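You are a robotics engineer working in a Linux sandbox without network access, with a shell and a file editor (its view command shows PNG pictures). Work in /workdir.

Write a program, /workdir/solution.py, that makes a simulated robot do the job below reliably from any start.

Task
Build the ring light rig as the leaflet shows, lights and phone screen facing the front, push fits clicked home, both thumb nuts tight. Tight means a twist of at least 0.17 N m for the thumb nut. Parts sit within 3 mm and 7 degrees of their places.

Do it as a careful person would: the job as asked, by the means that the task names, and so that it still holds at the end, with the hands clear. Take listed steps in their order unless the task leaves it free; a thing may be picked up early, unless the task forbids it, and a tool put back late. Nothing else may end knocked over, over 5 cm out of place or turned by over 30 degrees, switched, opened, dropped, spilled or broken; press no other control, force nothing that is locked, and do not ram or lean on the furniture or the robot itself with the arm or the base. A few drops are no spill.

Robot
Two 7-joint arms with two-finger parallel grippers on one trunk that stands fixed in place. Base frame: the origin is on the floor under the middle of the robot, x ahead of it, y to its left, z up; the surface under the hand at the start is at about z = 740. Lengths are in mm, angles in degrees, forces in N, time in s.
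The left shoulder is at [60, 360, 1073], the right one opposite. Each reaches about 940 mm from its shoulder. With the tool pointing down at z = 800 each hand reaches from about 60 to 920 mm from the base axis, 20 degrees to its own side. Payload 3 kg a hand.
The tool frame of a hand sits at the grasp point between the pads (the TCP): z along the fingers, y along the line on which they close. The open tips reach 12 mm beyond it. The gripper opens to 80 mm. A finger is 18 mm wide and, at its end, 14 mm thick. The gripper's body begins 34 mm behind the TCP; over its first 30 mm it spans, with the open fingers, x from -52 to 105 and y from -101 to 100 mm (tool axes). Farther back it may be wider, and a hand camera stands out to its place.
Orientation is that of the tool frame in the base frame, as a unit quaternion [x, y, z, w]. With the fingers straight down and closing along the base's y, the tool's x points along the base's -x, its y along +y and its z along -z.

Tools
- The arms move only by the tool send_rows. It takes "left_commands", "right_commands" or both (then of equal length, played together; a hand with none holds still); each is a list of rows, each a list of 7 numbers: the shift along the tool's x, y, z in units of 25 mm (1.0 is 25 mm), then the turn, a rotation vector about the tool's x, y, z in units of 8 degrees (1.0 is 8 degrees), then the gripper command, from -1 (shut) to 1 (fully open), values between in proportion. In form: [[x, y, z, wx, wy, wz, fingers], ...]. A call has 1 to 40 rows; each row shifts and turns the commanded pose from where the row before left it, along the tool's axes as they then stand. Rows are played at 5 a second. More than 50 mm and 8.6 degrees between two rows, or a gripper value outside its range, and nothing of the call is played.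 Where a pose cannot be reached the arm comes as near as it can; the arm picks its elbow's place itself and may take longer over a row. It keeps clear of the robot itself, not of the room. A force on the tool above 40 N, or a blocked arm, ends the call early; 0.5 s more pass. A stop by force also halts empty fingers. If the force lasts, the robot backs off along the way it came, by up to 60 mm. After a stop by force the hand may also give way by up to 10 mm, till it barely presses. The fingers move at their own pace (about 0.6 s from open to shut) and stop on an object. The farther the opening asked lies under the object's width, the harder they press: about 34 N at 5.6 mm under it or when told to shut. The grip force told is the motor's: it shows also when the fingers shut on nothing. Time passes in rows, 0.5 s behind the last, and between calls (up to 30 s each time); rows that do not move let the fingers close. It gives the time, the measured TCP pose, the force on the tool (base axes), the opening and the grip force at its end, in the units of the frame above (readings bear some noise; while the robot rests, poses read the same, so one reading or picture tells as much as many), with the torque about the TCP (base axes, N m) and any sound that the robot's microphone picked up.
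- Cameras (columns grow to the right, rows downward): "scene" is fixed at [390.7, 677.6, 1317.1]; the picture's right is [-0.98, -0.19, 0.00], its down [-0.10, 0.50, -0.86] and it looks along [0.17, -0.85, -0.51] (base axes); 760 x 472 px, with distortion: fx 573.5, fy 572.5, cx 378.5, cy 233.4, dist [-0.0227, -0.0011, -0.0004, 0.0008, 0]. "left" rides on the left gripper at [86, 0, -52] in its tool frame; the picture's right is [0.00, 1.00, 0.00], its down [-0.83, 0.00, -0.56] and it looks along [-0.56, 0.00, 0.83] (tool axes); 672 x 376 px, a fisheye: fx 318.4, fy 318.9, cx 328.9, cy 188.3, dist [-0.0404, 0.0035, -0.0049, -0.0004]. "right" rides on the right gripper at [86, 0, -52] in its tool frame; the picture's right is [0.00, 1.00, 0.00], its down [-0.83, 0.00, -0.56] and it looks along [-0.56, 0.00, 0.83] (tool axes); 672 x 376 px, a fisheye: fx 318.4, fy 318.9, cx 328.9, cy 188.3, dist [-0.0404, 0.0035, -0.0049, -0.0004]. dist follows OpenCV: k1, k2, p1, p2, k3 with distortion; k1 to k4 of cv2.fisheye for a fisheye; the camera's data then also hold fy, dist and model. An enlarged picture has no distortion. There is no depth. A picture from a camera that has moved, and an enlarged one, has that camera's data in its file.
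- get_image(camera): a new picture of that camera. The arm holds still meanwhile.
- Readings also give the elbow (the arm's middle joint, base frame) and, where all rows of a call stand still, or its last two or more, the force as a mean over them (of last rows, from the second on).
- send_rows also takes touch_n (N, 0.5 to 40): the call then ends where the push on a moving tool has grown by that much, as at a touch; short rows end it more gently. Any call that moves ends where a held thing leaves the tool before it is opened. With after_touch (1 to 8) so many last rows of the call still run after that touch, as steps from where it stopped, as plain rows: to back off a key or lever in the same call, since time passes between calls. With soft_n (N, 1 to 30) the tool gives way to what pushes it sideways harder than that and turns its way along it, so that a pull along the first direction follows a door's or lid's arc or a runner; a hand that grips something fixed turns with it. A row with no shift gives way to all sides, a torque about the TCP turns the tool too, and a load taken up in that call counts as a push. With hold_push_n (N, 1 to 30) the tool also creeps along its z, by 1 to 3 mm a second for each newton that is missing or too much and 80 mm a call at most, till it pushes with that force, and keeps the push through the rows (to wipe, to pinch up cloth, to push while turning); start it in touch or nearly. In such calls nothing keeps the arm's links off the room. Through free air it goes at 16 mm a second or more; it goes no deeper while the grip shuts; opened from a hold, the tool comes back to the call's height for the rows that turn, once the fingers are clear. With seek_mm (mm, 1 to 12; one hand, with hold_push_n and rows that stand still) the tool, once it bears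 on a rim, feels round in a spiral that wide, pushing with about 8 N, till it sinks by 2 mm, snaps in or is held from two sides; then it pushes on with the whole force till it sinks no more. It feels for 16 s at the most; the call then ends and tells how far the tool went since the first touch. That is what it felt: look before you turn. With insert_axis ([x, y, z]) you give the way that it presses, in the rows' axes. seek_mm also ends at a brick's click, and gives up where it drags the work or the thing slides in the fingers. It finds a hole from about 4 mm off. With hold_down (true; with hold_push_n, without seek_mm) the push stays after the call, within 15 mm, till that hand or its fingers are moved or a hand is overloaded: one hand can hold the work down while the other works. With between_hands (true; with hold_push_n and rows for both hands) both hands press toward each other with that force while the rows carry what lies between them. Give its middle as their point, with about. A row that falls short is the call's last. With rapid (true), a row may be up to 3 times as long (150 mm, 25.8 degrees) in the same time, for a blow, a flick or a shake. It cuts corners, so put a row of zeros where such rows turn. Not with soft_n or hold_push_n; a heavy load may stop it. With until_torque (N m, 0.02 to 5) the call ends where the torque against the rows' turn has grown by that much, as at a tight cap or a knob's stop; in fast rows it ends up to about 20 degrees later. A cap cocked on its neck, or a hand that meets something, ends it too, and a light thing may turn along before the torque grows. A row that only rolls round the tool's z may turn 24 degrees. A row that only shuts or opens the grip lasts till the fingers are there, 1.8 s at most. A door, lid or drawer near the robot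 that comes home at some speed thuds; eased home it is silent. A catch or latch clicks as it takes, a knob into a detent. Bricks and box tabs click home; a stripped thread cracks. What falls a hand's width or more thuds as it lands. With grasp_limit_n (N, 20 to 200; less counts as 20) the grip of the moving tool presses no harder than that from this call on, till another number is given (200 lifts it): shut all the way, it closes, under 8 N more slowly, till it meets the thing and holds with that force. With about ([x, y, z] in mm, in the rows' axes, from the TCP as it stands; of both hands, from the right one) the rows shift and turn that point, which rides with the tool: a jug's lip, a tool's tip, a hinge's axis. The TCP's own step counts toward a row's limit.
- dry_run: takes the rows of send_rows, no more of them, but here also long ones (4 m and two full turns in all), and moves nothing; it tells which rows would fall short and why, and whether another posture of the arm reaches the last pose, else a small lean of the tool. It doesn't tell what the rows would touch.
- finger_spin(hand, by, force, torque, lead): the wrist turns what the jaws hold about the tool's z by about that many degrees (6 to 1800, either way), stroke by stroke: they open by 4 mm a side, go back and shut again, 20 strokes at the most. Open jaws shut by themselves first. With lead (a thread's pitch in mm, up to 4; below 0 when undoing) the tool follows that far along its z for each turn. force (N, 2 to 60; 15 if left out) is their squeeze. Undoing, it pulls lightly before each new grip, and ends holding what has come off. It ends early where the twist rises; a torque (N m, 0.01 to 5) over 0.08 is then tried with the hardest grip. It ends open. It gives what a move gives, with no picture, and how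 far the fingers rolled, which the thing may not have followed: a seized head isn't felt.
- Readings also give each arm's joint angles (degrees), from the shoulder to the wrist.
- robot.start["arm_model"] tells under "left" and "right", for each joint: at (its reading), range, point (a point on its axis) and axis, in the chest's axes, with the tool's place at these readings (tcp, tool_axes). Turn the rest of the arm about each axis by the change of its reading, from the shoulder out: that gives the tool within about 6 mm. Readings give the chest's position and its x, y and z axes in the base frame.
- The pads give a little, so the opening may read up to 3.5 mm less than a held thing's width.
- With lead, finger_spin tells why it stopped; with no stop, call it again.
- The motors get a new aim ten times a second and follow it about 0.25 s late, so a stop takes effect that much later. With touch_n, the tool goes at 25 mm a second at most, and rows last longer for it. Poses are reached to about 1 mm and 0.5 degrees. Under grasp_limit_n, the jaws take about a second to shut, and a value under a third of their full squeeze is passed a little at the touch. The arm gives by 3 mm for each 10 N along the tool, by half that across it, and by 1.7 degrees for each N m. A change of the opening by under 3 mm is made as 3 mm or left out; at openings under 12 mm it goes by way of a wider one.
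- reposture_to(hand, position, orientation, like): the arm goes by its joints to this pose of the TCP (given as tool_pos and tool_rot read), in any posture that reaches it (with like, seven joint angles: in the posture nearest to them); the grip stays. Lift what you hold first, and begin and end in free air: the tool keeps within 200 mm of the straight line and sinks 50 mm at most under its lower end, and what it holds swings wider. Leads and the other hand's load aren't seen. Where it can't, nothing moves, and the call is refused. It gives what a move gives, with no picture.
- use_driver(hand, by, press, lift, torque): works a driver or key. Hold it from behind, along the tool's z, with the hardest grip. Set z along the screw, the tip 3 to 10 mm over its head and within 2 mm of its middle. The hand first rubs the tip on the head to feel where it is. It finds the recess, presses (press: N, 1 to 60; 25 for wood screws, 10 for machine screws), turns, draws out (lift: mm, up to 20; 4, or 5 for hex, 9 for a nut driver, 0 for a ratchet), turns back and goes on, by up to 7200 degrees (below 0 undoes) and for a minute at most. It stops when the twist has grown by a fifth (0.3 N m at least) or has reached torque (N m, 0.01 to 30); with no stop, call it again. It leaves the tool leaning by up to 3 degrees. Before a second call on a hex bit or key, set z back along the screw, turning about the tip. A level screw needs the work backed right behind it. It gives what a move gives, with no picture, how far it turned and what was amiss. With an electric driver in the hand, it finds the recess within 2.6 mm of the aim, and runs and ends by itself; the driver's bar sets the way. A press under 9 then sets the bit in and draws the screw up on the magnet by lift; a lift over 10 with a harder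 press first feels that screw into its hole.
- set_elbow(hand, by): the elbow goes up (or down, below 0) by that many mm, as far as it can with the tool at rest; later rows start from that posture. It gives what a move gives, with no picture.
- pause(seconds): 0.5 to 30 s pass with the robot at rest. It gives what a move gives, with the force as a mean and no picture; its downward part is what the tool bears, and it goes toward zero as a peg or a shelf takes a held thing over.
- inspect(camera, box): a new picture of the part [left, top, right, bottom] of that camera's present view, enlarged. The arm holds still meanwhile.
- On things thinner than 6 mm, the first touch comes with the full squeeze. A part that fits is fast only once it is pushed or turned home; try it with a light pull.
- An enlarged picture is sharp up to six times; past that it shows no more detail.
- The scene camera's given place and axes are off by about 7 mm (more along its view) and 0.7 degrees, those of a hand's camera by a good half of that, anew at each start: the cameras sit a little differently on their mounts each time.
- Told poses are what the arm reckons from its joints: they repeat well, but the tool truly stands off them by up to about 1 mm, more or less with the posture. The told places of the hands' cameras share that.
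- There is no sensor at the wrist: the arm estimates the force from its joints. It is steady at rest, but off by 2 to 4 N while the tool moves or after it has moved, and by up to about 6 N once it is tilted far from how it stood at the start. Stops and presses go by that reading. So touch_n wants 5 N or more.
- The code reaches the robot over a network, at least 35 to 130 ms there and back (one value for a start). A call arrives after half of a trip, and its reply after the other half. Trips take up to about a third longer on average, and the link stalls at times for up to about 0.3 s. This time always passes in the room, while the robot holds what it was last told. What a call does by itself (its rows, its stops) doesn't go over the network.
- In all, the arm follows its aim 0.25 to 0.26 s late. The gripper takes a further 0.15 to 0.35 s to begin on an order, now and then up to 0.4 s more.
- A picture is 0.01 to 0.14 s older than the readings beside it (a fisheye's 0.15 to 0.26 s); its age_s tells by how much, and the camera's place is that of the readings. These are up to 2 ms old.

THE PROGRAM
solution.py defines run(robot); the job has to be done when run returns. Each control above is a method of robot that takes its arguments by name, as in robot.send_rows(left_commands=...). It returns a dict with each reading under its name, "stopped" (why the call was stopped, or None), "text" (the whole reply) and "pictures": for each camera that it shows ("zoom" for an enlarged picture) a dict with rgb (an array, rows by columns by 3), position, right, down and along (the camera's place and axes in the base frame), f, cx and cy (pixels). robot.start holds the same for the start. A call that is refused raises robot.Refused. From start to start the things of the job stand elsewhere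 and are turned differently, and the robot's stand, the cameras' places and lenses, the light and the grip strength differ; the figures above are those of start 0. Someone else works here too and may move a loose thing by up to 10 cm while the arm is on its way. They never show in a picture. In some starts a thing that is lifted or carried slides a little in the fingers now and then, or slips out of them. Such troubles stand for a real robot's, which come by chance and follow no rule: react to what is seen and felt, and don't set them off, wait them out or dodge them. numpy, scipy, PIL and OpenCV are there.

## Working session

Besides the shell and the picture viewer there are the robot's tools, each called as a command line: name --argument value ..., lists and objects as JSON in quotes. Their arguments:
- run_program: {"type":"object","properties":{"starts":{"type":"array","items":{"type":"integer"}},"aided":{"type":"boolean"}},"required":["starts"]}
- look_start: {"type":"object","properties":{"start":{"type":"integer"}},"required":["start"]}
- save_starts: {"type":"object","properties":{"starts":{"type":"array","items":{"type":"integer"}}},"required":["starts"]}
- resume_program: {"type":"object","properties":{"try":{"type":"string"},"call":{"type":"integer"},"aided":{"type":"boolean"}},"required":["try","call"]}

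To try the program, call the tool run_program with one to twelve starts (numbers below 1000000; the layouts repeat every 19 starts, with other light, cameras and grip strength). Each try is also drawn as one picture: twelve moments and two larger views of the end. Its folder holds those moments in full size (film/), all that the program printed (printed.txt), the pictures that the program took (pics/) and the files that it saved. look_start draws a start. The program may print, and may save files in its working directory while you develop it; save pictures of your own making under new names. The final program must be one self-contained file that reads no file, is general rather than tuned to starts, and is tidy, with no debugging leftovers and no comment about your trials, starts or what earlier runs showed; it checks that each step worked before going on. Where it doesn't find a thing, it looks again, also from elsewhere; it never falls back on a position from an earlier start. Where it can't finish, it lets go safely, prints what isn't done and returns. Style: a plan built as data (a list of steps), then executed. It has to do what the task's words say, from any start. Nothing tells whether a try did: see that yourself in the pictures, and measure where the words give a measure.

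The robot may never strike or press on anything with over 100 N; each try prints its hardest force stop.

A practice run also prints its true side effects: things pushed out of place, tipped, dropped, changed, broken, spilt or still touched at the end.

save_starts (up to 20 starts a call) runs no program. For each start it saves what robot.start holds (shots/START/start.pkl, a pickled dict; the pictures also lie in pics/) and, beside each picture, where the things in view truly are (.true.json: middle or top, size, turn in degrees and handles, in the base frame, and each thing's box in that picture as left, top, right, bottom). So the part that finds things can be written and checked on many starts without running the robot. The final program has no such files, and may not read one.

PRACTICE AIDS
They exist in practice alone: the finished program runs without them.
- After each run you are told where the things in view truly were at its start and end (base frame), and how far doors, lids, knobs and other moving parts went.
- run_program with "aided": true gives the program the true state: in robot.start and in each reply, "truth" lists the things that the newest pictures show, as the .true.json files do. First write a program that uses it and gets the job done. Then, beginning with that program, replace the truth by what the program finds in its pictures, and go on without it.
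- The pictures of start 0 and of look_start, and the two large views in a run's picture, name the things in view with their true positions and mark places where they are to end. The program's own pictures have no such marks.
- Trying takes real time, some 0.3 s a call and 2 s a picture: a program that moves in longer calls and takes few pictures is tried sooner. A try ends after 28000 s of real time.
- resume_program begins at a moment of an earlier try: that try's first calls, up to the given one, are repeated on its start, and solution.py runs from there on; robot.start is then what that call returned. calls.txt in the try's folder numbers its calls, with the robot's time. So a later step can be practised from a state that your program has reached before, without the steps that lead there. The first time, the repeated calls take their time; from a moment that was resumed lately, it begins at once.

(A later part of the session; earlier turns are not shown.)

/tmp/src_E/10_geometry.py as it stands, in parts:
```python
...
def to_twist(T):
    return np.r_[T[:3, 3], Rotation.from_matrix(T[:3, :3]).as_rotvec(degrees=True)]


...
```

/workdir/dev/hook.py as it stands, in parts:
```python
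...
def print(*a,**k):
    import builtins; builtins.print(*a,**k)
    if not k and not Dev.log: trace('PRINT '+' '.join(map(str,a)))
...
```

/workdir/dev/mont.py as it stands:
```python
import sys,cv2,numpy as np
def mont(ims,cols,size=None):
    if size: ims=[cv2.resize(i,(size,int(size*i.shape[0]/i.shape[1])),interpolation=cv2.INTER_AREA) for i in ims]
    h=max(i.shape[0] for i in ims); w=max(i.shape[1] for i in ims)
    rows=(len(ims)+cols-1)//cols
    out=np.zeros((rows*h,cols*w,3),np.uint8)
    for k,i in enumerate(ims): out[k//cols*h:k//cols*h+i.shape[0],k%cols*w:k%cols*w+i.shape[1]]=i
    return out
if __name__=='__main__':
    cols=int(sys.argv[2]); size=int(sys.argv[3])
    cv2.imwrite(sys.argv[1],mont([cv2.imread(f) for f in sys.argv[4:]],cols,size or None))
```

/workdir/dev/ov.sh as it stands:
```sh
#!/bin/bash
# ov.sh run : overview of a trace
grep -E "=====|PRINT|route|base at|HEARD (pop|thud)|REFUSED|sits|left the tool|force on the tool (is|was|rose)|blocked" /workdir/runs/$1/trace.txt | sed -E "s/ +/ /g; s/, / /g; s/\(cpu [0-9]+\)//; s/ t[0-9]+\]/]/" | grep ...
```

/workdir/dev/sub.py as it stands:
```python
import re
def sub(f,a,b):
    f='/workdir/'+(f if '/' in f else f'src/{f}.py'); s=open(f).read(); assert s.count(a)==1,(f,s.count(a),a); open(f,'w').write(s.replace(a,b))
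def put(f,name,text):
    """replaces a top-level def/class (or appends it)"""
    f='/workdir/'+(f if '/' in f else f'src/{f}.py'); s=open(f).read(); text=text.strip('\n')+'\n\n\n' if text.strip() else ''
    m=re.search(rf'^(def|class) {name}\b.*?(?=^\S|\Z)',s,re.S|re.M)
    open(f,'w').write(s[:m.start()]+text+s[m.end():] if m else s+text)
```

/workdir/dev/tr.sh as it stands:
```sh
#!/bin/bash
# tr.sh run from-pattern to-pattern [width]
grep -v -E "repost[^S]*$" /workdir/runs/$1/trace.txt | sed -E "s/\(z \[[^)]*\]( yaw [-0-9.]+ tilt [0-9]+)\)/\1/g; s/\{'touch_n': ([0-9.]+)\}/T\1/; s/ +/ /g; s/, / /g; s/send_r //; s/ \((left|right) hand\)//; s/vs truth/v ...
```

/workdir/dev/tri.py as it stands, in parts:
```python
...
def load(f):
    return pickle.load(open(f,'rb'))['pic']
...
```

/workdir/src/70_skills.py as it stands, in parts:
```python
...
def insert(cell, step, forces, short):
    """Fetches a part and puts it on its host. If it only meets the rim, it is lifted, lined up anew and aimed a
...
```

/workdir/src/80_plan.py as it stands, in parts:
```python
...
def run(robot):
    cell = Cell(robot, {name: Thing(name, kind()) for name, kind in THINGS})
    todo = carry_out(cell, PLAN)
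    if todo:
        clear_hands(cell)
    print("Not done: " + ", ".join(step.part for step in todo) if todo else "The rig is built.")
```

```bash
cat /tmp/bash_jobs.1000/33b4423055fb/stdout; cd /workdir; for r in $(cat /tmp/layouts.txt); do d=$(dirname $r); python3 - $d <<'E'
import sys,pickle
sys.path.insert(0,'/workdir/dev')
from lib import *
s=pickle.load(open(sys.argv[1]+'/state3.pkl','rb'))
T=s['things']['base'][0] if isinstance(s['things']['base'],(tuple,list)) else s['things']['base']['pose']
print(sys.argv[1][9:],to_twist(T)[[0,1,5]].round(),end='; ')
E
done
```

```text
== _start19 <base to 660,-215> <phone to 540,-440> base [ 656. -228. 176.] -> [ 660. -215. -120.] [0.0, 1.4, 0.8, 0.0, 1.0, 1.0, 4.0, 3.5, 4.4, 3.8, 0.6] 114s
== _start20 <base to 725,-230> base [ 706. -244. 64.] -> [ 725. -230. -105.] [0.0, 0.9, 0.7, 0.0, 1.0, 1.0, 2.7, 3.0, 5.2, 4.3, 0.8] 77s
== _start21 <base to 670,-245> <microp to 445,25> base [ 673. -246. 179.] -> [ 670. -245. -120.] [0.1, 1.1, 3.4, 0.0, 1.0, 1.2, 2.3, 1.7, 4.4, 3.9, 1.5] 112s
== _start22 <base to 720,-230> <phone to 555,-485> base [ 750. -258. -74.] -> [ 720. -230. -105.] [0.0, 4.5, 0.9, 0.0, 1.0, 1.0, 2.5, 1.7, 4.7, 4.1, 0.7] 102s
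== _start23 <base to 705,-70> base [ 790. -126. -54.] -> [ 705. -70. -105.] [0.0, 2.8, 0.8, 0.2, 1.5, 1.0, 3.0, 3.0, 6.4, 4.2, 1.0] 78s
== _start24 <base to 685,-100> <microp to 550,200> base [ 626. -161. -96.] -> [ 685. -100. -120.] [0.0, 0.9, 0.7, 0.0, 1.0, 1.0, 2.2, 4.7, 4.2, 4.1, 0.8] 199s
== _start6 <base to 570,-175> base [ 511. -158. 79.] -> [ 570. -175. -120.] [0.2, 1.1, 0.8, 0.0, 1.0, 1.0, 2.3, 2.5, 4.3, 4.0, 0.6] 99s
== _start26 <base to 620,-210> base [ 675. -223. -12.] -> [ 620. -210. -120.] [0.2, 1.3, 0.7, 0.0, 1.3, 1.2, 3.9, 1.6, 4.3, 3.8, 0.6] 109s
== _start27 <base to 760,-95> base [ 735. -108. 4.] -> [760. -95. -90.] [0.2, 1.7, 0.7, 0.0, 1.0, 1.1, 2.4, 1.5, 5.0, 4.1, 0.7] 93s
== _start28 <base to 750,-115> <cross to 645,65> base [ 721. -195. 142.] -> [ 750. -115. -120.] [0.0, 0.9, 2.5, 0.0, 1.0, 1.4, 2.5, 1.4, 4.3, 5.1, 0.6] 142s
== _start29 <base to 695,-200> <phone to 635,-440> base [ 676. -278. -90.] -> [ 695. -200. -120.] [0.0, 1.7, 1.1, 0.0, 1.0, 1.0, 3.4, 1.4, 4.4, 3.9, 0.8] 82s
== _start30 <base to 800,-215> base [ 819. -213. 114.] -> [ 800. -215. -90.] [0.0, 0.9, 1.2, 0.0, 1.0, 1.0, 2.6, 1.4, 5.1, 5.6, 1.1] 98s
== _start31 <base to 495,-65> base [516. -75. -10.] -> [ 495. -65. -120.] [0.0, 0.9, 2.1, 0.0, 1.3, 1.4, 2.4, 2.1, 4.1, 3.6, 0.8] 90s
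== _start32 <base to 670,-225> base [ 678. -258. -104.] -> [ 670. -225. -120.] [0.0, 0.9, 0.8, 0.0, 1.0, 1.0, 3.0, 3.7, 4.4, 4.0, 1.5] 89s
== _start33 <base to 610,-310> base [ 553. -404. -91.] -> [ 610. -310. -120.] [0.2, 1.1, 0.8, 0.0, 1.4, 1.3, 2.4, 3.6, 4.5, 4.3, 1.5] 74s
== _start34 <base to 740,5> base [ 817. -117. 97.] -> [740. 5. -90.] [0.0, 1.7, 1.2, 0.2, 1.0, 1.0, 2.8, 1.8, 6.3, 4.3, 0.7] 64s
== _start35 base [754. -79. -84.] -> [754. -79. -84.] [0.0, 1.7, 0.7, 0.0, 1.4, 1.0, 3.0, 2.4, 5.9, 3.8, 0.6] 77s
== _start17 <base to 575,-20> base [ 545. -118. 86.] -> [ 575. -20. -120.] [0.0, 0.9, 1.0, 0.0, 1.0, 1.0, 3.0, 2.3, 4.1, 3.6, 0.6] 81s
== _start18 <base to 575,-135> base [ 550. -153. -164.] -> [ 575. -135. -120.] [0.0, 0.9, 0.7, 0.0, 1.0, 1.0, 4.0, 1.5, 4.3, 3.6, 1.1] 76s
start19 [ 660. -214. -120.]; start20 [ 725. -229. -105.]; start21 [ 714. -245. -105.]; start22 [ 720. -230. -105.]; start23 [ 707.  -71. -105.]; start24 [ 685. -100. -120.]; start6 [ 571. -176. -120.]; start26 [ 622. -211. -120.]; start27 [761. -95. -90.]; start28 [ 750. -114. -120.]; start29 [ 695. -201. -120.]; start30 [ 799. -214.  -90.]; start31 [ 496.  -66. -120.]; start32 [ 678. -258. -104.]; start33 [ 609. -310. -120.]; start34 [741.   4. -90.]; start35 [ 771. -126. -105.]; start17 [ 575.  -19. -120.]; start18 [ 575. -135. -120.]; 
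```

```bash
cd /workdir && for r in 032_start39 032_start42 032_start50 032_start43 032_start45; do echo "== $r"; dev/tr.sh $r "step 11" "step 12" 150 | grep -E "route|PRINT|^\[[0-9]+\] [lr] 1 -> .* w(3|2)[0-9]\.[0-9]/[0-9]+|locate" | sed -E 's/F\[.*M\[[^]]*\]//' | head -12; done
```

```text
== 032_start39
[501] route left 3.0 grasp [ 0. 0. 14.] [ 0. 1. -0.3] w38
[506] #42 locate: foam windshield [769.2 123.1 758.8] vs [ 0.2 -0.9 0.8] yaw -164.0 tilt 88
[508] l 1 -> [759.9 121.1 759.3]  w38.5/0
[509] l 1 -> [760.2 121.1 759.2]  w34.0/0
[511] PRINT the fingers shut to 34 mm and did not find the foam windshield
[513] #43 locate: foam windshield [770.3 122.8 758.8] vs [ 0.3 -1.2 0.8] yaw -164.0 tilt 88
[513] route left 3.3 grasp [ 0. 0. 14.] [ 0. -1. -0.3] w38
[518] #44 locate: foam windshield NONE
[521] l 1 -> [761.4 121.8 758.6]  w38.0/0
[522] l 1 -> [761.4 121.8 758.7]  w34.0/1
[542] l 1 -> [771.0 -108.9 951.2]  w39.2/0
== 032_start42
[530] route right 1.6 grasp [ 0. 0. 22.] [ 0. 0.7 -0.7] w38
[534] #43 locate: foam windshield [610.6 14.9 758.8] vs [ 0.6 -0.1 0.8] yaw -98.0 tilt 88
[536] r 1 -> [611.1 14.2 758.5]  w38.6/0
[537] r 1 -> [611.1 14.2 758.5]  w33.5/1 STOP row 1: the held thing left the tool
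[538] r 1 -> [611.1 14.2 758.5]  w33.2/0
[540] PRINT the fingers shut to 33 mm and did not find the foam windshield
[542] #44 locate: foam windshield [611.8 15.2 758.8] vs [0.8 0.2 0.8] yaw -42.0 tilt 88
[542] route left 2.1 grasp [ 0. 3. 24.] [ 0. -0.9 -0.5] w38
[550] #45 locate: foam windshield [612.4 16.4 758.8] vs [1.4 1.4 0.8] yaw -42.0 tilt 88
[552] l 1 -> [612.0 15.6 762.0]  w38.1/0
[553] l 1 -> [612.0 15.7 762.0]  w34.3/0 STOP row 1: the held thing left the tool
[554] l 1 -> [612.0 15.7 762.0]  w34.3/0
== 032_start50
[474] route left 2.2 grasp [ 0. 0. 22.] [ 0. 0.7 -0.7] w38
[478] #40 locate: foam windshield [519.6 228.9 758.8] vs [-0.4 -1.1 0.8] yaw -62.0 tilt 88
[480] l 1 -> [519.6 227.5 758.6]  w38.4/0
[481] l 1 -> [519.5 227.5 758.5]  w31.7/2 STOP row 1: the held thing left the tool
[482] l 1 -> [519.6 227.5 758.7]  w33.8/0
[484] PRINT the fingers shut to 34 mm and did not find the foam windshield
[486] #41 locate: foam windshield [517.8 228.6 758.8] vs [-0.2 -0.4 0.8] yaw -152.0 tilt 90
[486] route left 2.2 grasp [ 0. 3. 24.] [ 0. -0.9 -0.5] w38
[491] #42 locate: foam windshield [518.8 229.1 758.8] vs [0.8 0.1 0.8] yaw -152.0 tilt 90
[493] l 1 -> [518.5 229.0 761.3]  w38.0/0
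[494] l 1 -> [518.5 229.0 761.3]  w34.6/2
[516] l 1 -> [615.7 40.5 959.7]  w39.3/0
== 032_start43
[485] route right 5.0 grasp [ 0. -3. 21.] [0. 1. 0.3] w38
[491] #40 locate: foam windshield [619.2 5.1 758.8] vs [-0.8 -0.9 0.8] yaw 170.0 tilt 88
[493] r 1 -> [617.5 5.0 761.6]  w37.5/0
[494] r 1 -> [617.5 5.0 761.6]  w31.5/1 STOP row 1: the held thing left the tool
[495] r 1 -> [617.5 5.0 761.6]  w34.0/0
[522] r 1 -> [753.3 3.0 957.8]  w39.0/0
== 032_start45
[451] route left 1.7 grasp [ 0. 0. 22.] [ 0. 0.7 -0.7] w38
[457] #37 locate: foam windshield [479.4 -30.8 758.8] vs [ 0.4 -0.8 0.8] yaw 32.0 tilt 88
[459] l 1 -> [480.3 -30.3 759.1]  w38.2/0
[460] l 1 -> [480.3 -30.3 759.1]  w34.5/1
[482] l 1 -> [646.3 34.7 959.8]  w39.5/0
```

```bash
cd /workdir && cat > /tmp/ed.py <<'E'
from sub import *
sub('80_plan','''    print("Not done: " + ", ".join(step.part for step in todo) if todo else "The rig is built.")''','''    print("Not done: " + ", ".join(dict.fromkeys(step.part for step in todo)) if todo else "The rig is built.")''')
E
PYTHONPATH=dev python3 /tmp/ed.py; grep -n "def state_of" -A14 dev/hook.py; cat dev/build.py | head -30
```

```text
48:def state_of(cell):
49-    return dict(things={n:{k:v for k,v in t.__dict__.items() if k!='kind'} for n,t in cell.things.items()},table=cell.table,explored=not cell.unexplored,calls=Dev.calls,pics=Dev.pics,start=Dev.start,
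50-        reading={k:v for k,v in cell.reading.items() if k not in('pictures','truth','text')},
51-        arms=[dict(mount=a.mount,wood=a.wood,opening=a.opening,grasp=a.grasp,held_width=a.held_width,sure=a.sure,load=a.load and a.load.name) for a in cell.arms])
52-def restore(cell,s):
53-    for n,d in s['things'].items(): cell.things[n].__dict__.update(d)
54-    cell.table=s['table']
55-    if s['explored']: cell.unexplored=[]
56-    for a,d in zip(cell.arms,s['arms']):
57-        a.__dict__.update(d); a.load=d['load'] and cell.things[d['load']]
58-def trace_skip(cell, step): return bool(Dev.resume) and PLAN.index(step)<Dev.resume['step']
59-def trace_step(cell, step, tries):
60-    k=PLAN.index(step)
61-    if Dev.resume:
62-        restore(cell,Dev.resume); Dev.pics=Dev.resume['pics']; cell.moving=True; Dev.resume=None
"""build.py final | dev [stop=K] [resume=runs/xxx/stateK.pkl] [extra=file] [raw=0]"""
import sys,glob,re,pickle,base64,zlib
opt=dict(a.split('=') for a in sys.argv[2:])
s=''.join(open(f).read() for f in sorted(glob.glob('/workdir/src/*.py')))
if sys.argv[1]=='final':
    s=''.join(l for l in s.splitlines(True) if not l.rstrip().endswith('# dev'))
else:
    s+='\n\n'+open('/workdir/dev/hook.py').read()
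    if 'stop' in opt: s+=f"Dev.stop={opt['stop']}\n"
    if 'raw' in opt: s+=f"Dev.raw={opt['raw']}\n"
    if 'resume' in opt:
        b=open(opt['resume'],'rb').read(); print('resume at call',pickle.loads(b)['calls'])
        s+=f"Dev.resume=pickle.loads(zlib.decompress(base64.b64decode({base64.b64encode(zlib.compress(b))!r})))\n"
    if 'extra' in opt: s+=open(opt['extra']).read()
compile(s,'solution','exec'); open('/workdir/solution.py','w').write(s); print(len(s.splitlines()),'lines')
```

```bash
cd /workdir && python3 - <<'E'
import pickle
a=pickle.load(open('runs/032_start44/look064.pkl','rb'))['state']; b=pickle.load(open('runs/032_start44/state12.pkl','rb'))
a['things']['phone cradle']=b['things']['phone cradle']; a['step']=12
pickle.dump(a,open('/tmp/s44.pkl','wb'))
E
python3 dev/build.py dev resume=/tmp/s44.pkl
```

```text
resume at call 702
2622 lines
```

resume_program --try "032_start44" --call 702 --aided true

```text
start 44: the program ran to its end; ended at 1915 s after 177 calls; force stops 0; side effects: none; picture: runs/034_start44/film.png
truly, at the start (base frame, mm): weighted base middle [511.0, -158.0, 761.0], turned 79.0 degrees; cross bar middle [690.0, 64.0, 756.0], turned 89.0 degrees; microphone holder middle [463.0, 141.0, 756.0], turned 7.0 degrees; fill light middle [363.0, 167.0, 766.0], turned -99.0 degrees; pink phone middle [592.0, -354.0, 823.0], turned -95.0 degrees; square column middle [492.0, -310.0, 802.0], turned -69.0 degrees; thumb nut middle [346.0, -192.0, 748.0], turned 120.0 degrees; thumb nut middle [346.0, -266.0, 748.0], turned 35.0 degrees; microphone middle [361.0, -59.0, 751.0], turned -145.0 degrees; foam windshield middle [556.0, 23.0, 758.0], turned 168.0 degrees; ring light middle [567.0, -500.0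, 752.0], turned -90.0 degrees; phone cradle middle [396.0, -432.0, 753.0], turned 122.0 degrees; phone rest middle [592.0, -354.0, 755.0], turned -95.0 degrees
truly, at the end (base frame, mm): weighted base middle [576.0, -169.0, 761.0], turned -121.0 degrees; cross bar middle [564.0, -162.0, 865.0], turned -121.0 degrees; microphone holder middle [636.0, -89.0, 878.0], turned -121.0 degrees; fill light middle [530.0, -264.0, 888.0], turned -121.0 degrees; pink phone middle [539.0, -147.0, 959.0], turned -122.0 degrees; square column middle [584.0, -174.0, 822.0], turned -31.0 degrees; thumb nut middle [548.0, -234.0, 876.0], turned 109.0 degrees; thumb nut middle [620.0, -114.0, 876.0], turned 67.0 degrees; microphone middle [648.0, -68.0, 904.0], turned -62.0 degrees; foam windshield middle [648.0, -68.0, 936.0], turned -53.0 degrees; ring light middle [584.0, -174.0, 955.0], turned -121.0 degrees; phone cradle middle [539.0, -147.0, 889.0], turned 59.0 degrees; phone rest middle [594.0, -352.0, 755.0], turned -94.0 degrees
The rig is built.
```

```bash
cd /workdir; dev/ov.sh 034_start44 130 | head -20; grep -E "closer|locate" runs/034_start44/trace.txt | sed -E 's/ +/ /g' | cut -c1-150
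rm -rf /tmp/src_F; cp -r src /tmp/src_F; python3 dev/build.py final; python3 dev/lint.py
```

```text
[702] ===== step 12 ring light 
[733] route right 7.3 grasp [33. 0. 49.] [ 0. -1. 0.] w26
[768] ring light sits [-0.3 -0.1 -0.4 0. -0. 0.3]
[768] ===== step 13 phone cradle 
[768] route right 3.9 grasp [0. 6. 8.] [ 0. -1. -0.3] w28
[806] phone cradle sits [-0.1 0. 1.8 -0.4 0.1 -0.2]
[815] phone cradle sits [0.1 0.2 1.3 0.1 0. 0.3]
[830] phone cradle sits [-0. -0.1 -0.1 0.1 0.1 0.2]
[830] ===== step 14 phone 
[830] route right 0.6 grasp [ 0. 0. 120.] [ 0. -0. -1.] w70
[877] phone sits [ 1. -0.1 -0.7 0.3 -0.2 -0.1]
[877] ===== step 15 hands clear 
[879] PRINT The rig is built.
[726 t1662] #65 closer: ring light [ 371.7 -465.6 767. ] vs truth [-0.3 0.4 1. ] (z [739.0, 794.0] yaw -156.0 tilt 89)
[733 t1679] #66 closer: phone cradle [ 407.9 -418.3 752.8] vs truth [-0.1 -0.3 -0.2] (z [735.0, 771.0] yaw 119.0 tilt 98)
[737 t1685] #68 locate: ring light [ 371.2 -465.5 767. ] vs truth [-0.8 0.5 1. ] (z [739.0, 794.0] yaw -156.0 tilt 89)
[773 t1740] #72 locate: phone cradle [ 408.3 -417.9 752.8] vs truth [ 0.3 0.1 -0.2] (z [735.0, 771.0] yaw 120.0 tilt 98)
[837 t1847] #78 locate: phone [ 593. -352. 823.] vs truth [-1. -0. 0.] (z [752.0, 894.0] yaw -94.0 tilt 0)
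2508 lines
unused top ['run']
twice []
UNDEFINED in look_from {'trouble'}
unused in pick {'cost'}
UNDEFINED in pick {'trouble'}
unused in make_room {'limit'}
UNDEFINED in clear_hands {'trouble'}
UNDEFINED in attempt {'trouble'}
UNDEFINED in ask {'refusal'}
UNDEFINED in cost_at {'wish', 'cell'}
long 0 blank3 0 dev ['trace('] end 'is built.")\n'
```

```bash
cd /workdir && grep -n "trace(\|DEBUG\|# dev\|open(\|pickle" solution.py | head; sed -n 1,31p solution.py
```

```text
82:    return unit(skew) * np.arctan2(np.linalg.norm(skew, axis=1), (np.trace(R, axis1=1, axis2=2) - 1) / 2)[:, None]
"""Builds the ring light rig with two arms.

The hand cameras find the parts by colour and measure them by fitting their shapes to the pictures' edges.
Grasps, handovers and ways through the air are planned against everything that was found. PLAN, at the end
of this file, lists the leaflet's steps; run() carries them out, checks each one and repeats it if it failed.
"""

import copy
import itertools
from collections import Counter, namedtuple
from functools import cached_property, partial

import cv2
import numpy as np
from scipy.sparse.csgraph import dijkstra
from scipy.spatial import ConvexHull
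from scipy.spatial.distance import cdist
from scipy.spatial.transform import Rotation

TABLE = 740.0
SIDES = ("left", "right")


class Trouble(Exception):
    """Something did not go as planned; the step can be tried again."""


class Refusal(Trouble):
    """The robot has refused a call."""
```

run_program --starts '[116,120,123,124,127,128,129,130,132,114,117,119]' --aided false

```text
start 116: the program ran to its end; ended at 1473 s after 703 calls; force stops 0; side effects: none; picture: runs/035_start116/film.png
truly, at the start (base frame, mm): weighted base middle [674.0, -246.0, 761.0], turned 179.0 degrees; cross bar middle [687.0, 94.0, 756.0], turned 106.0 degrees; microphone holder middle [564.0, -358.0, 756.0], turned -7.0 degrees; fill light middle [516.0, 88.0, 766.0], turned -154.0 degrees; pink phone middle [718.0, -420.0, 823.0], turned -66.0 degrees; square column middle [478.0, -417.0, 802.0], turned -86.0 degrees; thumb nut middle [539.0, -226.0, 748.0], turned -50.0 degrees; thumb nut middle [428.0, -228.0, 748.0], turned -82.0 degrees; microphone middle [733.0, -116.0, 751.0], turned -47.0 degrees; foam windshield middle [558.0, -114.0, 758.0], turned 12.0 degrees; ring light middle [603.0, -592.0, 752.0], turned -88.0 degrees; phone cradle middle [425.0, -525.0, 753.0], turned 1.0 degrees; phone rest middle [718.0, -420.0, 755.0], turned -66.0 degrees
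truly, at the end (base frame, mm): weighted base middle [660.0, -235.0, 761.0], turned -120.0 degrees; cross bar middle [647.0, -228.0, 865.0], turned -119.0 degrees; microphone holder middle [717.0, -153.0, 878.0], turned -119.0 degrees; fill light middle [618.0, -331.0, 888.0], turned -119.0 degrees; pink phone middle [622.0, -215.0, 959.0], turned -118.0 degrees; square column middle [668.0, -240.0, 822.0], turned -30.0 degrees; thumb nut middle [634.0, -301.0, 876.0], turned 109.0 degrees; thumb nut middle [702.0, -179.0, 876.0], turned -74.0 degrees; microphone middle [729.0, -131.0, 904.0], turned -72.0 degrees; foam windshield middle [728.0, -131.0, 936.0], turned 152.0 degrees; ring light middle [668.0, -240.0, 955.0], turned -119.0 degrees; phone cradle middle [623.0, -215.0, 889.0], turned 62.0 degrees
The rig is built.

start 120: the program ran to its end; ended at 1454 s after 688 calls; force stops 0; side effects: none; picture: runs/035_start120/film.png
truly, at the start (base frame, mm): weighted base middle [511.0, -158.0, 761.0], turned 79.0 degrees; cross bar middle [690.0, 64.0, 756.0], turned 89.0 degrees; microphone holder middle [463.0, 141.0, 756.0], turned 7.0 degrees; fill light middle [363.0, 167.0, 766.0], turned -99.0 degrees; pink phone middle [592.0, -354.0, 823.0], turned -95.0 degrees; square column middle [492.0, -310.0, 802.0], turned -69.0 degrees; thumb nut middle [346.0, -192.0, 748.0], turned 120.0 degrees; thumb nut middle [346.0, -266.0, 748.0], turned 35.0 degrees; microphone middle [361.0, -59.0, 751.0], turned -145.0 degrees; foam windshield middle [556.0, 23.0, 758.0], turned 168.0 degrees; ring light middle [567.0, -500.0, 752.0], turned -90.0 degrees; phone cradle middle [396.0, -432.0, 753.0], turned 122.0 degrees; phone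 rest middle [592.0, -354.0, 755.0], turned -95.0 degrees
truly, at the end (base frame, mm): weighted base middle [538.0, -154.0, 761.0], turned -147.0 degrees; cross bar middle [530.0, -142.0, 865.0], turned -146.0 degrees; microphone holder middle [626.0, -108.0, 878.0], turned -146.0 degrees; fill light middle [456.0, -220.0, 888.0], turned -146.0 degrees; pink phone middle [513.0, -118.0, 959.0], turned -146.0 degrees; square column middle [543.0, -163.0, 822.0], turned -57.0 degrees; thumb nut middle [485.0, -201.0, 876.0], turned 84.0 degrees; thumb nut middle [601.0, -123.0, 876.0], turned 14.0 degrees; microphone middle [646.0, -94.0, 904.0], turned -86.0 degrees; foam windshield middle [646.0, -93.0, 936.0], turned -88.0 degrees; ring light middle [543.0, -162.0, 955.0], turned -147.0 degrees; phone cradle middle [514.0, -119.0, 889.0], turned 34.0 degrees; phone rest middle [591.0, -355.0, 755.0], turned -95.0 degrees
cross bar: the cross bar cannot be made out in the fingers
ring light: the column cannot be made out
The rig is built.

start 123: the program ran to its end; ended at 1542 s after 699 calls; force stops 0; side effects: none; picture: runs/035_start123/film.png
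truly, at the start (base frame, mm): weighted base middle [721.0, -195.0, 761.0], turned 142.0 degrees; cross bar middle [863.0, 164.0, 756.0], turned 127.0 degrees; microphone holder middle [492.0, 65.0, 756.0], turned 173.0 degrees; fill light middle [515.0, 178.0, 766.0], turned -92.0 degrees; pink phone middle [741.0, -390.0, 823.0], turned -87.0 degrees; square column middle [485.0, -366.0, 802.0], turned -118.0 degrees; thumb nut middle [517.0, -179.0, 748.0], turned -55.0 degrees; thumb nut middle [554.0, -239.0, 748.0], turned -24.0 degrees; microphone middle [661.0, -23.0, 751.0], turned -119.0 degrees; foam windshield middle [574.0, 224.0, 758.0], turned 115.0 degrees; ring light middle [659.0, -554.0, 752.0], turned -95.0 degrees; phone cradle middle [632.0, -400.0, 753.0], turned 105.0 degrees; phone rest middle [741.0, -390.0, 755.0], turned -87.0 degrees
truly, at the end (base frame, mm): weighted base middle [740.0, -126.0, 761.0], turned -120.0 degrees; cross bar middle [728.0, -119.0, 865.0], turned -120.0 degrees; microphone holder middle [799.0, -46.0, 878.0], turned -120.0 degrees; fill light middle [696.0, -221.0, 888.0], turned -120.0 degrees; pink phone middle [703.0, -105.0, 959.0], turned -122.0 degrees; square column middle [749.0, -131.0, 822.0], turned -120.0 degrees; thumb nut middle [713.0, -191.0, 876.0], turned -39.0 degrees; thumb nut middle [784.0, -71.0, 876.0], turned -23.0 degrees; microphone middle [811.0, -24.0, 904.0], turned -118.0 degrees; foam windshield middle [811.0, -24.0, 936.0], turned 146.0 degrees; ring light middle [748.0, -131.0, 955.0], turned -120.0 degrees; phone cradle middle [703.0, -104.0, 889.0], turned 58.0 degrees
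microphone: the microphone has slid in the fingers
The rig is built.

start 124: the program ran to its end; ended at 1538 s after 794 calls; force stops 0; side effects: none; picture: runs/035_start124/film.png
truly, at the start (base frame, mm): weighted base middle [677.0, -278.0, 761.0], turned -90.0 degrees; cross bar middle [799.0, 16.0, 756.0], turned -81.0 degrees; microphone holder middle [620.0, -94.0, 756.0], turned 50.0 degrees; fill light middle [534.0, 22.0, 766.0], turned -65.0 degrees; pink phone middle [717.0, -441.0, 823.0], turned -82.0 degrees; square column middle [535.0, -501.0, 802.0], turned -105.0 degrees; thumb nut middle [560.0, -278.0, 748.0], turned 145.0 degrees; thumb nut middle [509.0, -351.0, 748.0], turned -68.0 degrees; microphone middle [827.0, -316.0, 751.0], turned 87.0 degrees; foam windshield middle [584.0, 131.0, 758.0], turned -138.0 degrees; ring light middle [653.0, -662.0, 752.0], turned -71.0 degrees; phone cradle middle [625.0, -439.0, 753.0], turned 99.0 degrees; phone rest middle [717.0, -441.0, 755.0], turned -82.0 degrees
truly, at the end (base frame, mm): weighted base middle [706.0, -184.0, 761.0], turned -120.0 degrees; cross bar middle [694.0, -177.0, 865.0], turned -121.0 degrees; microphone holder middle [765.0, -104.0, 878.0], turned -120.0 degrees; fill light middle [661.0, -279.0, 888.0], turned -121.0 degrees; pink phone middle [669.0, -162.0, 959.0], turned -121.0 degrees; square column middle [714.0, -189.0, 822.0], turned -30.0 degrees; thumb nut middle [678.0, -250.0, 876.0], turned 153.0 degrees; thumb nut middle [750.0, -129.0, 876.0], turned -87.0 degrees; microphone middle [778.0, -83.0, 904.0], turned 111.0 degrees; foam windshield middle [777.0, -83.0, 936.0], turned 160.0 degrees; ring light middle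 [714.0, -189.0, 955.0], turned -120.0 degrees; phone cradle middle [669.0, -163.0, 889.0], turned 59.0 degrees
fill light: the fill light sits askew
fill light: the fill light sits askew
fill light: the fill light sits askew
second thumb nut: the second thumb nut slipped out of the fingers
The rig is built.

start 127: the program ran to its end; ended at 1410 s after 694 calls; force stops 0; side effects: none; picture: runs/035_start127/film.png
truly, at the start (base frame, mm): weighted base middle [679.0, -259.0, 761.0], turned -104.0 degrees; cross bar middle [721.0, 33.0, 756.0], turned -89.0 degrees; microphone holder middle [502.0, -326.0, 756.0], turned 19.0 degrees; fill light middle [467.0, 86.0, 766.0], turned 56.0 degrees; pink phone middle [689.0, -446.0, 823.0], turned -57.0 degrees; square column middle [495.0, -425.0, 802.0], turned -65.0 degrees; thumb nut middle [498.0, -230.0, 748.0], turned -23.0 degrees; thumb nut middle [499.0, -174.0, 748.0], turned 20.0 degrees; microphone middle [502.0, -38.0, 751.0], turned 79.0 degrees; foam windshield middle [611.0, -91.0, 758.0], turned 167.0 degrees; ring light middle [667.0, -602.0, 752.0], turned -93.0 degrees; phone cradle middle [490.0, -583.0, 753.0], turned -50.0 degrees; phone rest middle [689.0, -446.0, 755.0], turned -57.0 degrees
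truly, at the end (base frame, mm): weighted base middle [669.0, -226.0, 761.0], turned -120.0 degrees; cross bar middle [657.0, -219.0, 865.0], turned -120.0 degrees; microphone holder middle [727.0, -145.0, 878.0], turned -119.0 degrees; fill light middle [625.0, -321.0, 888.0], turned -120.0 degrees; pink phone middle [632.0, -204.0, 959.0], turned -122.0 degrees; square column middle [678.0, -231.0, 822.0], turned -30.0 degrees; thumb nut middle [712.0, -170.0, 876.0], turned -9.0 degrees; thumb nut middle [643.0, -292.0, 876.0], turned 39.0 degrees; microphone middle [739.0, -123.0, 904.0], turned 153.0 degrees; foam windshield middle [739.0, -123.0, 936.0], turned 113.0 degrees; ring light middle [678.0, -231.0, 955.0], turned -120.0 degrees; phone cradle middle [632.0, -205.0, 889.0], turned 58.0 degrees
the fingers shut to 0 mm and did not find the second thumb nut
the fingers shut to 35 mm and did not find the foam windshield
The rig is built.

start 128: the program ran to its end; ended at 1511 s after 741 calls; force stops 0; side effects: none; picture: runs/035_start128/film.png
truly, at the start (base frame, mm): weighted base middle [554.0, -403.0, 761.0], turned -91.0 degrees; cross bar middle [672.0, -41.0, 756.0], turned 81.0 degrees; microphone holder middle [455.0, -48.0, 756.0], turned 61.0 degrees; fill light middle [466.0, 52.0, 766.0], turned -153.0 degrees; pink phone middle [755.0, -318.0, 823.0], turned -117.0 degrees; square column middle [445.0, -467.0, 802.0], turned -115.0 degrees; thumb nut middle [405.0, -202.0, 748.0], turned 34.0 degrees; thumb nut middle [415.0, -295.0, 748.0], turned 59.0 degrees; microphone middle [366.0, -11.0, 751.0], turned -129.0 degrees; foam windshield middle [522.0, -215.0, 758.0], turned 171.0 degrees; ring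 light middle [690.0, -596.0, 752.0], turned -88.0 degrees; phone cradle middle [436.0, -572.0, 753.0], turned -98.0 degrees
truly, at the end (base frame, mm): weighted base middle [631.0, -299.0, 761.0], turned -105.0 degrees; cross bar middle [617.0, -296.0, 865.0], turned -106.0 degrees; microphone holder middle [667.0, -207.0, 878.0], turned -106.0 degrees; fill light middle [612.0, -403.0, 888.0], turned -106.0 degrees; pink phone middle [589.0, -288.0, 959.0], turned -106.0 degrees; square column middle [640.0, -302.0, 822.0], turned -106.0 degrees; thumb nut middle [659.0, -235.0, 876.0], turned 8.0 degrees; thumb nut middle [621.0, -369.0, 876.0], turned 94.0 degrees; microphone middle [674.0, -183.0, 904.0], turned -78.0 degrees; foam windshield middle [673.0, -183.0, 936.0], turned 73.0 degrees; ring light middle [640.0, -302.0, 955.0], turned -106.0 degrees; phone cradle middle [590.0, -288.0, 889.0], turned 74.0 degrees
second thumb nut: the second thumb nut slipped out of the fingers
phone cradle: the phone cradle slipped out of the fingers
The rig is built.

start 129: the program ran to its end; ended at 1498 s after 712 calls; force stops 0; side effects: none; picture: runs/035_start129/film.png
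truly, at the start (base frame, mm): weighted base middle [817.0, -116.0, 761.0], turned 97.0 degrees; cross bar middle [845.0, 158.0, 756.0], turned -95.0 degrees; microphone holder middle [625.0, -34.0, 756.0], turned -104.0 degrees; fill light middle [550.0, 66.0, 766.0], turned 76.0 degrees; pink phone middle [792.0, -337.0, 823.0], turned -66.0 degrees; square column middle [703.0, -369.0, 802.0], turned -92.0 degrees; thumb nut middle [565.0, -24.0, 748.0], turned 162.0 degrees; thumb nut middle [623.0, -271.0, 748.0], turned -145.0 degrees; microphone middle [653.0, -138.0, 751.0], turned 53.0 degrees; foam windshield middle [619.0, 171.0, 758.0], turned 42.0 degrees; ring light middle [795.0, -499.0, 752.0], turned -97.0 degrees; phone cradle middle [571.0, -359.0, 753.0], turned -109.0 degrees; phone rest middle [792.0, -337.0, 755.0], turned -66.0 degrees
truly, at the end (base frame, mm): weighted base middle [738.0, -18.0, 761.0], turned -104.0 degrees; cross bar middle [724.0, -15.0, 865.0], turned -104.0 degrees; microphone holder middle [772.0, 75.0, 878.0], turned -104.0 degrees; fill light middle [723.0, -122.0, 888.0], turned -104.0 degrees; pink phone middle [696.0, -8.0, 959.0], turned -103.0 degrees; square column middle [748.0, -21.0, 822.0], turned -104.0 degrees; thumb nut middle [764.0, 47.0, 876.0], turned -173.0 degrees; thumb nut middle [731.0, -89.0, 876.0], turned -115.0 degrees; microphone middle [777.0, 100.0, 904.0], turned -164.0 degrees; foam windshield middle [777.0, 100.0, 936.0], turned 173.0 degrees; ring light middle [748.0, -21.0, 955.0], turned -105.0 degrees; phone cradle middle [697.0, -9.0, 889.0], turned 77.0 degrees
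second thumb nut: the second thumb nut slipped out of the fingers
The rig is built.

start 130: the program ran to its end; ended at 1340 s after 631 calls; force stops 0; side effects: none; picture: runs/035_start130/film.png
truly, at the start (base frame, mm): weighted base middle [754.0, -78.0, 761.0], turned -84.0 degrees; cross bar middle [872.0, 196.0, 756.0], turned -106.0 degrees; microphone holder middle [720.0, 196.0, 756.0], turned -171.0 degrees; fill light middle [554.0, 107.0, 766.0], turned -87.0 degrees; pink phone middle [710.0, -310.0, 823.0], turned -91.0 degrees; square column middle [493.0, -178.0, 802.0], turned -120.0 degrees; thumb nut middle [640.0, -57.0, 748.0], turned -29.0 degrees; thumb nut middle [557.0, -114.0, 748.0], turned -130.0 degrees; microphone middle [561.0, -20.0, 751.0], turned 156.0 degrees; foam windshield middle [626.0, 130.0, 758.0], turned 168.0 degrees; ring light middle [755.0, -501.0, 752.0], turned -72.0 degrees; phone cradle middle [598.0, -242.0, 753.0], turned 173.0 degrees; phone rest middle [710.0, -310.0, 755.0], turned -91.0 degrees; leaflet middle [1008.0, -202.0, 873.0], turned -98.0 degrees
truly, at the end (base frame, mm): weighted base middle [749.0, -139.0, 761.0], turned -90.0 degrees; cross bar middle [735.0, -139.0, 865.0], turned -90.0 degrees; microphone holder middle [759.0, -40.0, 878.0], turned -89.0 degrees; fill light middle [759.0, -244.0, 888.0], turned -90.0 degrees; pink phone middle [706.0, -139.0, 959.0], turned -89.0 degrees; square column middle [759.0, -139.0, 822.0], turned -90.0 degrees; thumb nut middle [759.0, -209.0, 876.0], turned -99.0 degrees; thumb nut middle [759.0, -69.0, 876.0], turned 160.0 degrees; microphone middle [758.0, -15.0, 904.0], turned 86.0 degrees; foam windshield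 middle [758.0, -15.0, 936.0], turned 98.0 degrees; ring light middle [759.0, -139.0, 955.0], turned -90.0 degrees; phone cradle middle [707.0, -140.0, 889.0], turned 91.0 degrees
The rig is built.

start 132: the program ran to its end; ended at 1392 s after 669 calls; force stops 0; side effects: none; picture: runs/035_start132/film.png
truly, at the start (base frame, mm): weighted base middle [550.0, -153.0, 761.0], turned -164.0 degrees; cross bar middle [621.0, 131.0, 756.0], turned -90.0 degrees; microphone holder middle [487.0, 98.0, 756.0], turned -140.0 degrees; fill light middle [354.0, 147.0, 766.0], turned -108.0 degrees; pink phone middle [497.0, -328.0, 823.0], turned -67.0 degrees; square column middle [383.0, -195.0, 802.0], turned -111.0 degrees; thumb nut middle [507.0, 19.0, 748.0], turned 149.0 degrees; thumb nut middle [412.0, -249.0, 748.0], turned -169.0 degrees; microphone middle [812.0, 132.0, 751.0], turned -114.0 degrees; foam windshield middle [537.0, 333.0, 758.0], turned 131.0 degrees; ring light middle [580.0, -496.0, 752.0], turned -81.0 degrees; phone cradle middle [376.0, -495.0, 753.0], turned 55.0 degrees; phone rest middle [497.0, -328.0, 755.0], turned -67.0 degrees; leaflet middle [848.0, -237.0, 873.0], turned -104.0 degrees
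truly, at the end (base frame, mm): weighted base middle [604.0, -155.0, 761.0], turned -120.0 degrees; cross bar middle [591.0, -148.0, 865.0], turned -120.0 degrees; microphone holder middle [661.0, -73.0, 878.0], turned -119.0 degrees; fill light middle [560.0, -250.0, 888.0], turned -120.0 degrees; pink phone middle [565.0, -134.0, 959.0], turned -119.0 degrees; square column middle [612.0, -160.0, 822.0], turned -120.0 degrees; thumb nut middle [577.0, -220.0, 876.0], turned 166.0 degrees; thumb nut middle [646.0, -99.0, 876.0], turned -156.0 degrees; microphone middle [673.0, -51.0, 904.0], turned 59.0 degrees; foam windshield middle [673.0, -51.0, 936.0], turned 158.0 degrees; ring light middle [612.0, -160.0, 955.0], turned -120.0 degrees; phone cradle middle [566.0, -134.0, 889.0], turned 61.0 degrees; phone rest middle [497.0, -328.0, 755.0], turned -67.0 degrees
The rig is built.

start 114: the program ran to its end; ended at 1570 s after 710 calls; force stops 0; side effects: none; picture: runs/035_start114/film.png
truly, at the start (base frame, mm): weighted base middle [657.0, -228.0, 761.0], turned 176.0 degrees; cross bar middle [736.0, 108.0, 756.0], turned 96.0 degrees; microphone holder middle [618.0, 104.0, 756.0], turned 28.0 degrees; fill light middle [469.0, 69.0, 766.0], turned -107.0 degrees; pink phone middle [807.0, -416.0, 823.0], turned -121.0 degrees; square column middle [486.0, -412.0, 802.0], turned -116.0 degrees; thumb nut middle [513.0, -171.0, 748.0], turned -102.0 degrees; thumb nut middle [471.0, -267.0, 748.0], turned 29.0 degrees; microphone middle [811.0, -160.0, 751.0], turned -176.0 degrees; foam windshield middle [590.0, -104.0, 758.0], turned 126.0 degrees; ring light middle [603.0, -602.0, 752.0], turned -56.0 degrees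; phone cradle middle [638.0, -390.0, 753.0], turned 110.0 degrees; phone rest middle [807.0, -416.0, 755.0], turned -121.0 degrees
truly, at the end (base frame, mm): weighted base middle [689.0, -150.0, 761.0], turned -104.0 degrees; cross bar middle [675.0, -146.0, 865.0], turned -105.0 degrees; microphone holder middle [725.0, -57.0, 878.0], turned -105.0 degrees; fill light middle [671.0, -253.0, 888.0], turned -105.0 degrees; pink phone middle [647.0, -139.0, 959.0], turned -105.0 degrees; square column middle [699.0, -152.0, 822.0], turned -105.0 degrees; thumb nut middle [717.0, -85.0, 876.0], turned -100.0 degrees; thumb nut middle [680.0, -220.0, 876.0], turned 65.0 degrees; microphone middle [731.0, -33.0, 904.0], turned 132.0 degrees; foam windshield middle [731.0, -33.0, 936.0], turned 74.0 degrees; ring light middle [698.0, -152.0, 955.0], turned -105.0 degrees; phone cradle middle [648.0, -139.0, 889.0], turned 75.0 degrees
fill light: the fill light sits askew
foam windshield: the foam windshield cannot be made out in the fingers
The rig is built.

start 117: the program ran to its end; ended at 1472 s after 692 calls; force stops 0; side effects: none; picture: runs/035_start117/film.png
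truly, at the start (base frame, mm): weighted base middle [750.0, -257.0, 761.0], turned -74.0 degrees; cross bar middle [804.0, 95.0, 756.0], turned 91.0 degrees; microphone holder middle [547.0, -122.0, 756.0], turned 48.0 degrees; fill light middle [643.0, 71.0, 766.0], turned 6.0 degrees; pink phone middle [778.0, -444.0, 823.0], turned -79.0 degrees; square column middle [487.0, -346.0, 802.0], turned -65.0 degrees; thumb nut middle [653.0, -94.0, 748.0], turned -8.0 degrees; thumb nut middle [540.0, -261.0, 748.0], turned -155.0 degrees; microphone middle [502.0, -8.0, 751.0], turned -51.0 degrees; foam windshield middle [706.0, 227.0, 758.0], turned -140.0 degrees; ring light middle [683.0, -593.0, 752.0], turned -90.0 degrees; phone cradle middle [673.0, -424.0, 753.0], turned 21.0 degrees; phone rest middle [778.0, -444.0, 755.0], turned -79.0 degrees
truly, at the end (base frame, mm): weighted base middle [719.0, -229.0, 761.0], turned -105.0 degrees; cross bar middle [706.0, -226.0, 865.0], turned -105.0 degrees; microphone holder middle [754.0, -136.0, 878.0], turned -104.0 degrees; fill light middle [703.0, -333.0, 888.0], turned -105.0 degrees; pink phone middle [678.0, -218.0, 959.0], turned -103.0 degrees; square column middle [729.0, -232.0, 822.0], turned -15.0 degrees; thumb nut middle [747.0, -164.0, 876.0], turned -54.0 degrees; thumb nut middle [711.0, -300.0, 876.0], turned -113.0 degrees; microphone middle [760.0, -112.0, 904.0], turned -162.0 degrees; foam windshield middle [760.0, -112.0, 936.0], turned 135.0 degrees; ring light middle [729.0, -232.0, 955.0], turned -105.0 degrees; phone cradle middle [679.0, -219.0, 889.0], turned 77.0 degrees
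microphone holder: the microphone holder sits askew
The rig is built.

start 119: the program ran to its end; ended at 1423 s after 671 calls; force stops 0; side effects: none; picture: runs/035_start119/film.png
truly, at the start (base frame, mm): weighted base middle [627.0, -161.0, 761.0], turned -96.0 degrees; cross bar middle [713.0, 151.0, 756.0], turned -89.0 degrees; microphone holder middle [492.0, -71.0, 756.0], turned 65.0 degrees; fill light middle [568.0, 115.0, 766.0], turned -1.0 degrees; pink phone middle [630.0, -342.0, 823.0], turned -66.0 degrees; square column middle [451.0, -309.0, 802.0], turned -119.0 degrees; thumb nut middle [511.0, -285.0, 748.0], turned 36.0 degrees; thumb nut middle [460.0, -199.0, 748.0], turned 17.0 degrees; microphone middle [847.0, 17.0, 751.0], turned -104.0 degrees; foam windshield middle [620.0, 6.0, 758.0], turned 170.0 degrees; ring light middle [676.0, -547.0, 752.0], turned -76.0 degrees; phone cradle middle [735.0, -342.0, 753.0], turned 108.0 degrees; phone rest middle [630.0, -342.0, 755.0], turned -66.0 degrees; leaflet middle [921.0, -261.0, 873.0], turned -86.0 degrees
truly, at the end (base frame, mm): weighted base middle [682.0, -102.0, 761.0], turned -122.0 degrees; cross bar middle [670.0, -94.0, 865.0], turned -122.0 degrees; microphone holder middle [743.0, -23.0, 878.0], turned -122.0 degrees; fill light middle [634.0, -195.0, 888.0], turned -122.0 degrees; pink phone middle [645.0, -79.0, 959.0], turned -122.0 degrees; square column middle [691.0, -107.0, 822.0], turned -122.0 degrees; thumb nut middle [727.0, -48.0, 876.0], turned 52.0 degrees; thumb nut middle [653.0, -166.0, 876.0], turned 31.0 degrees; microphone middle [756.0, -2.0, 904.0], turned 138.0 degrees; foam windshield middle [756.0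, -2.0, 936.0], turned 147.0 degrees; ring light middle [691.0, -107.0, 955.0], turned -122.0 degrees; phone cradle middle [646.0, -79.0, 889.0], turned 58.0 degrees
The rig is built.
```

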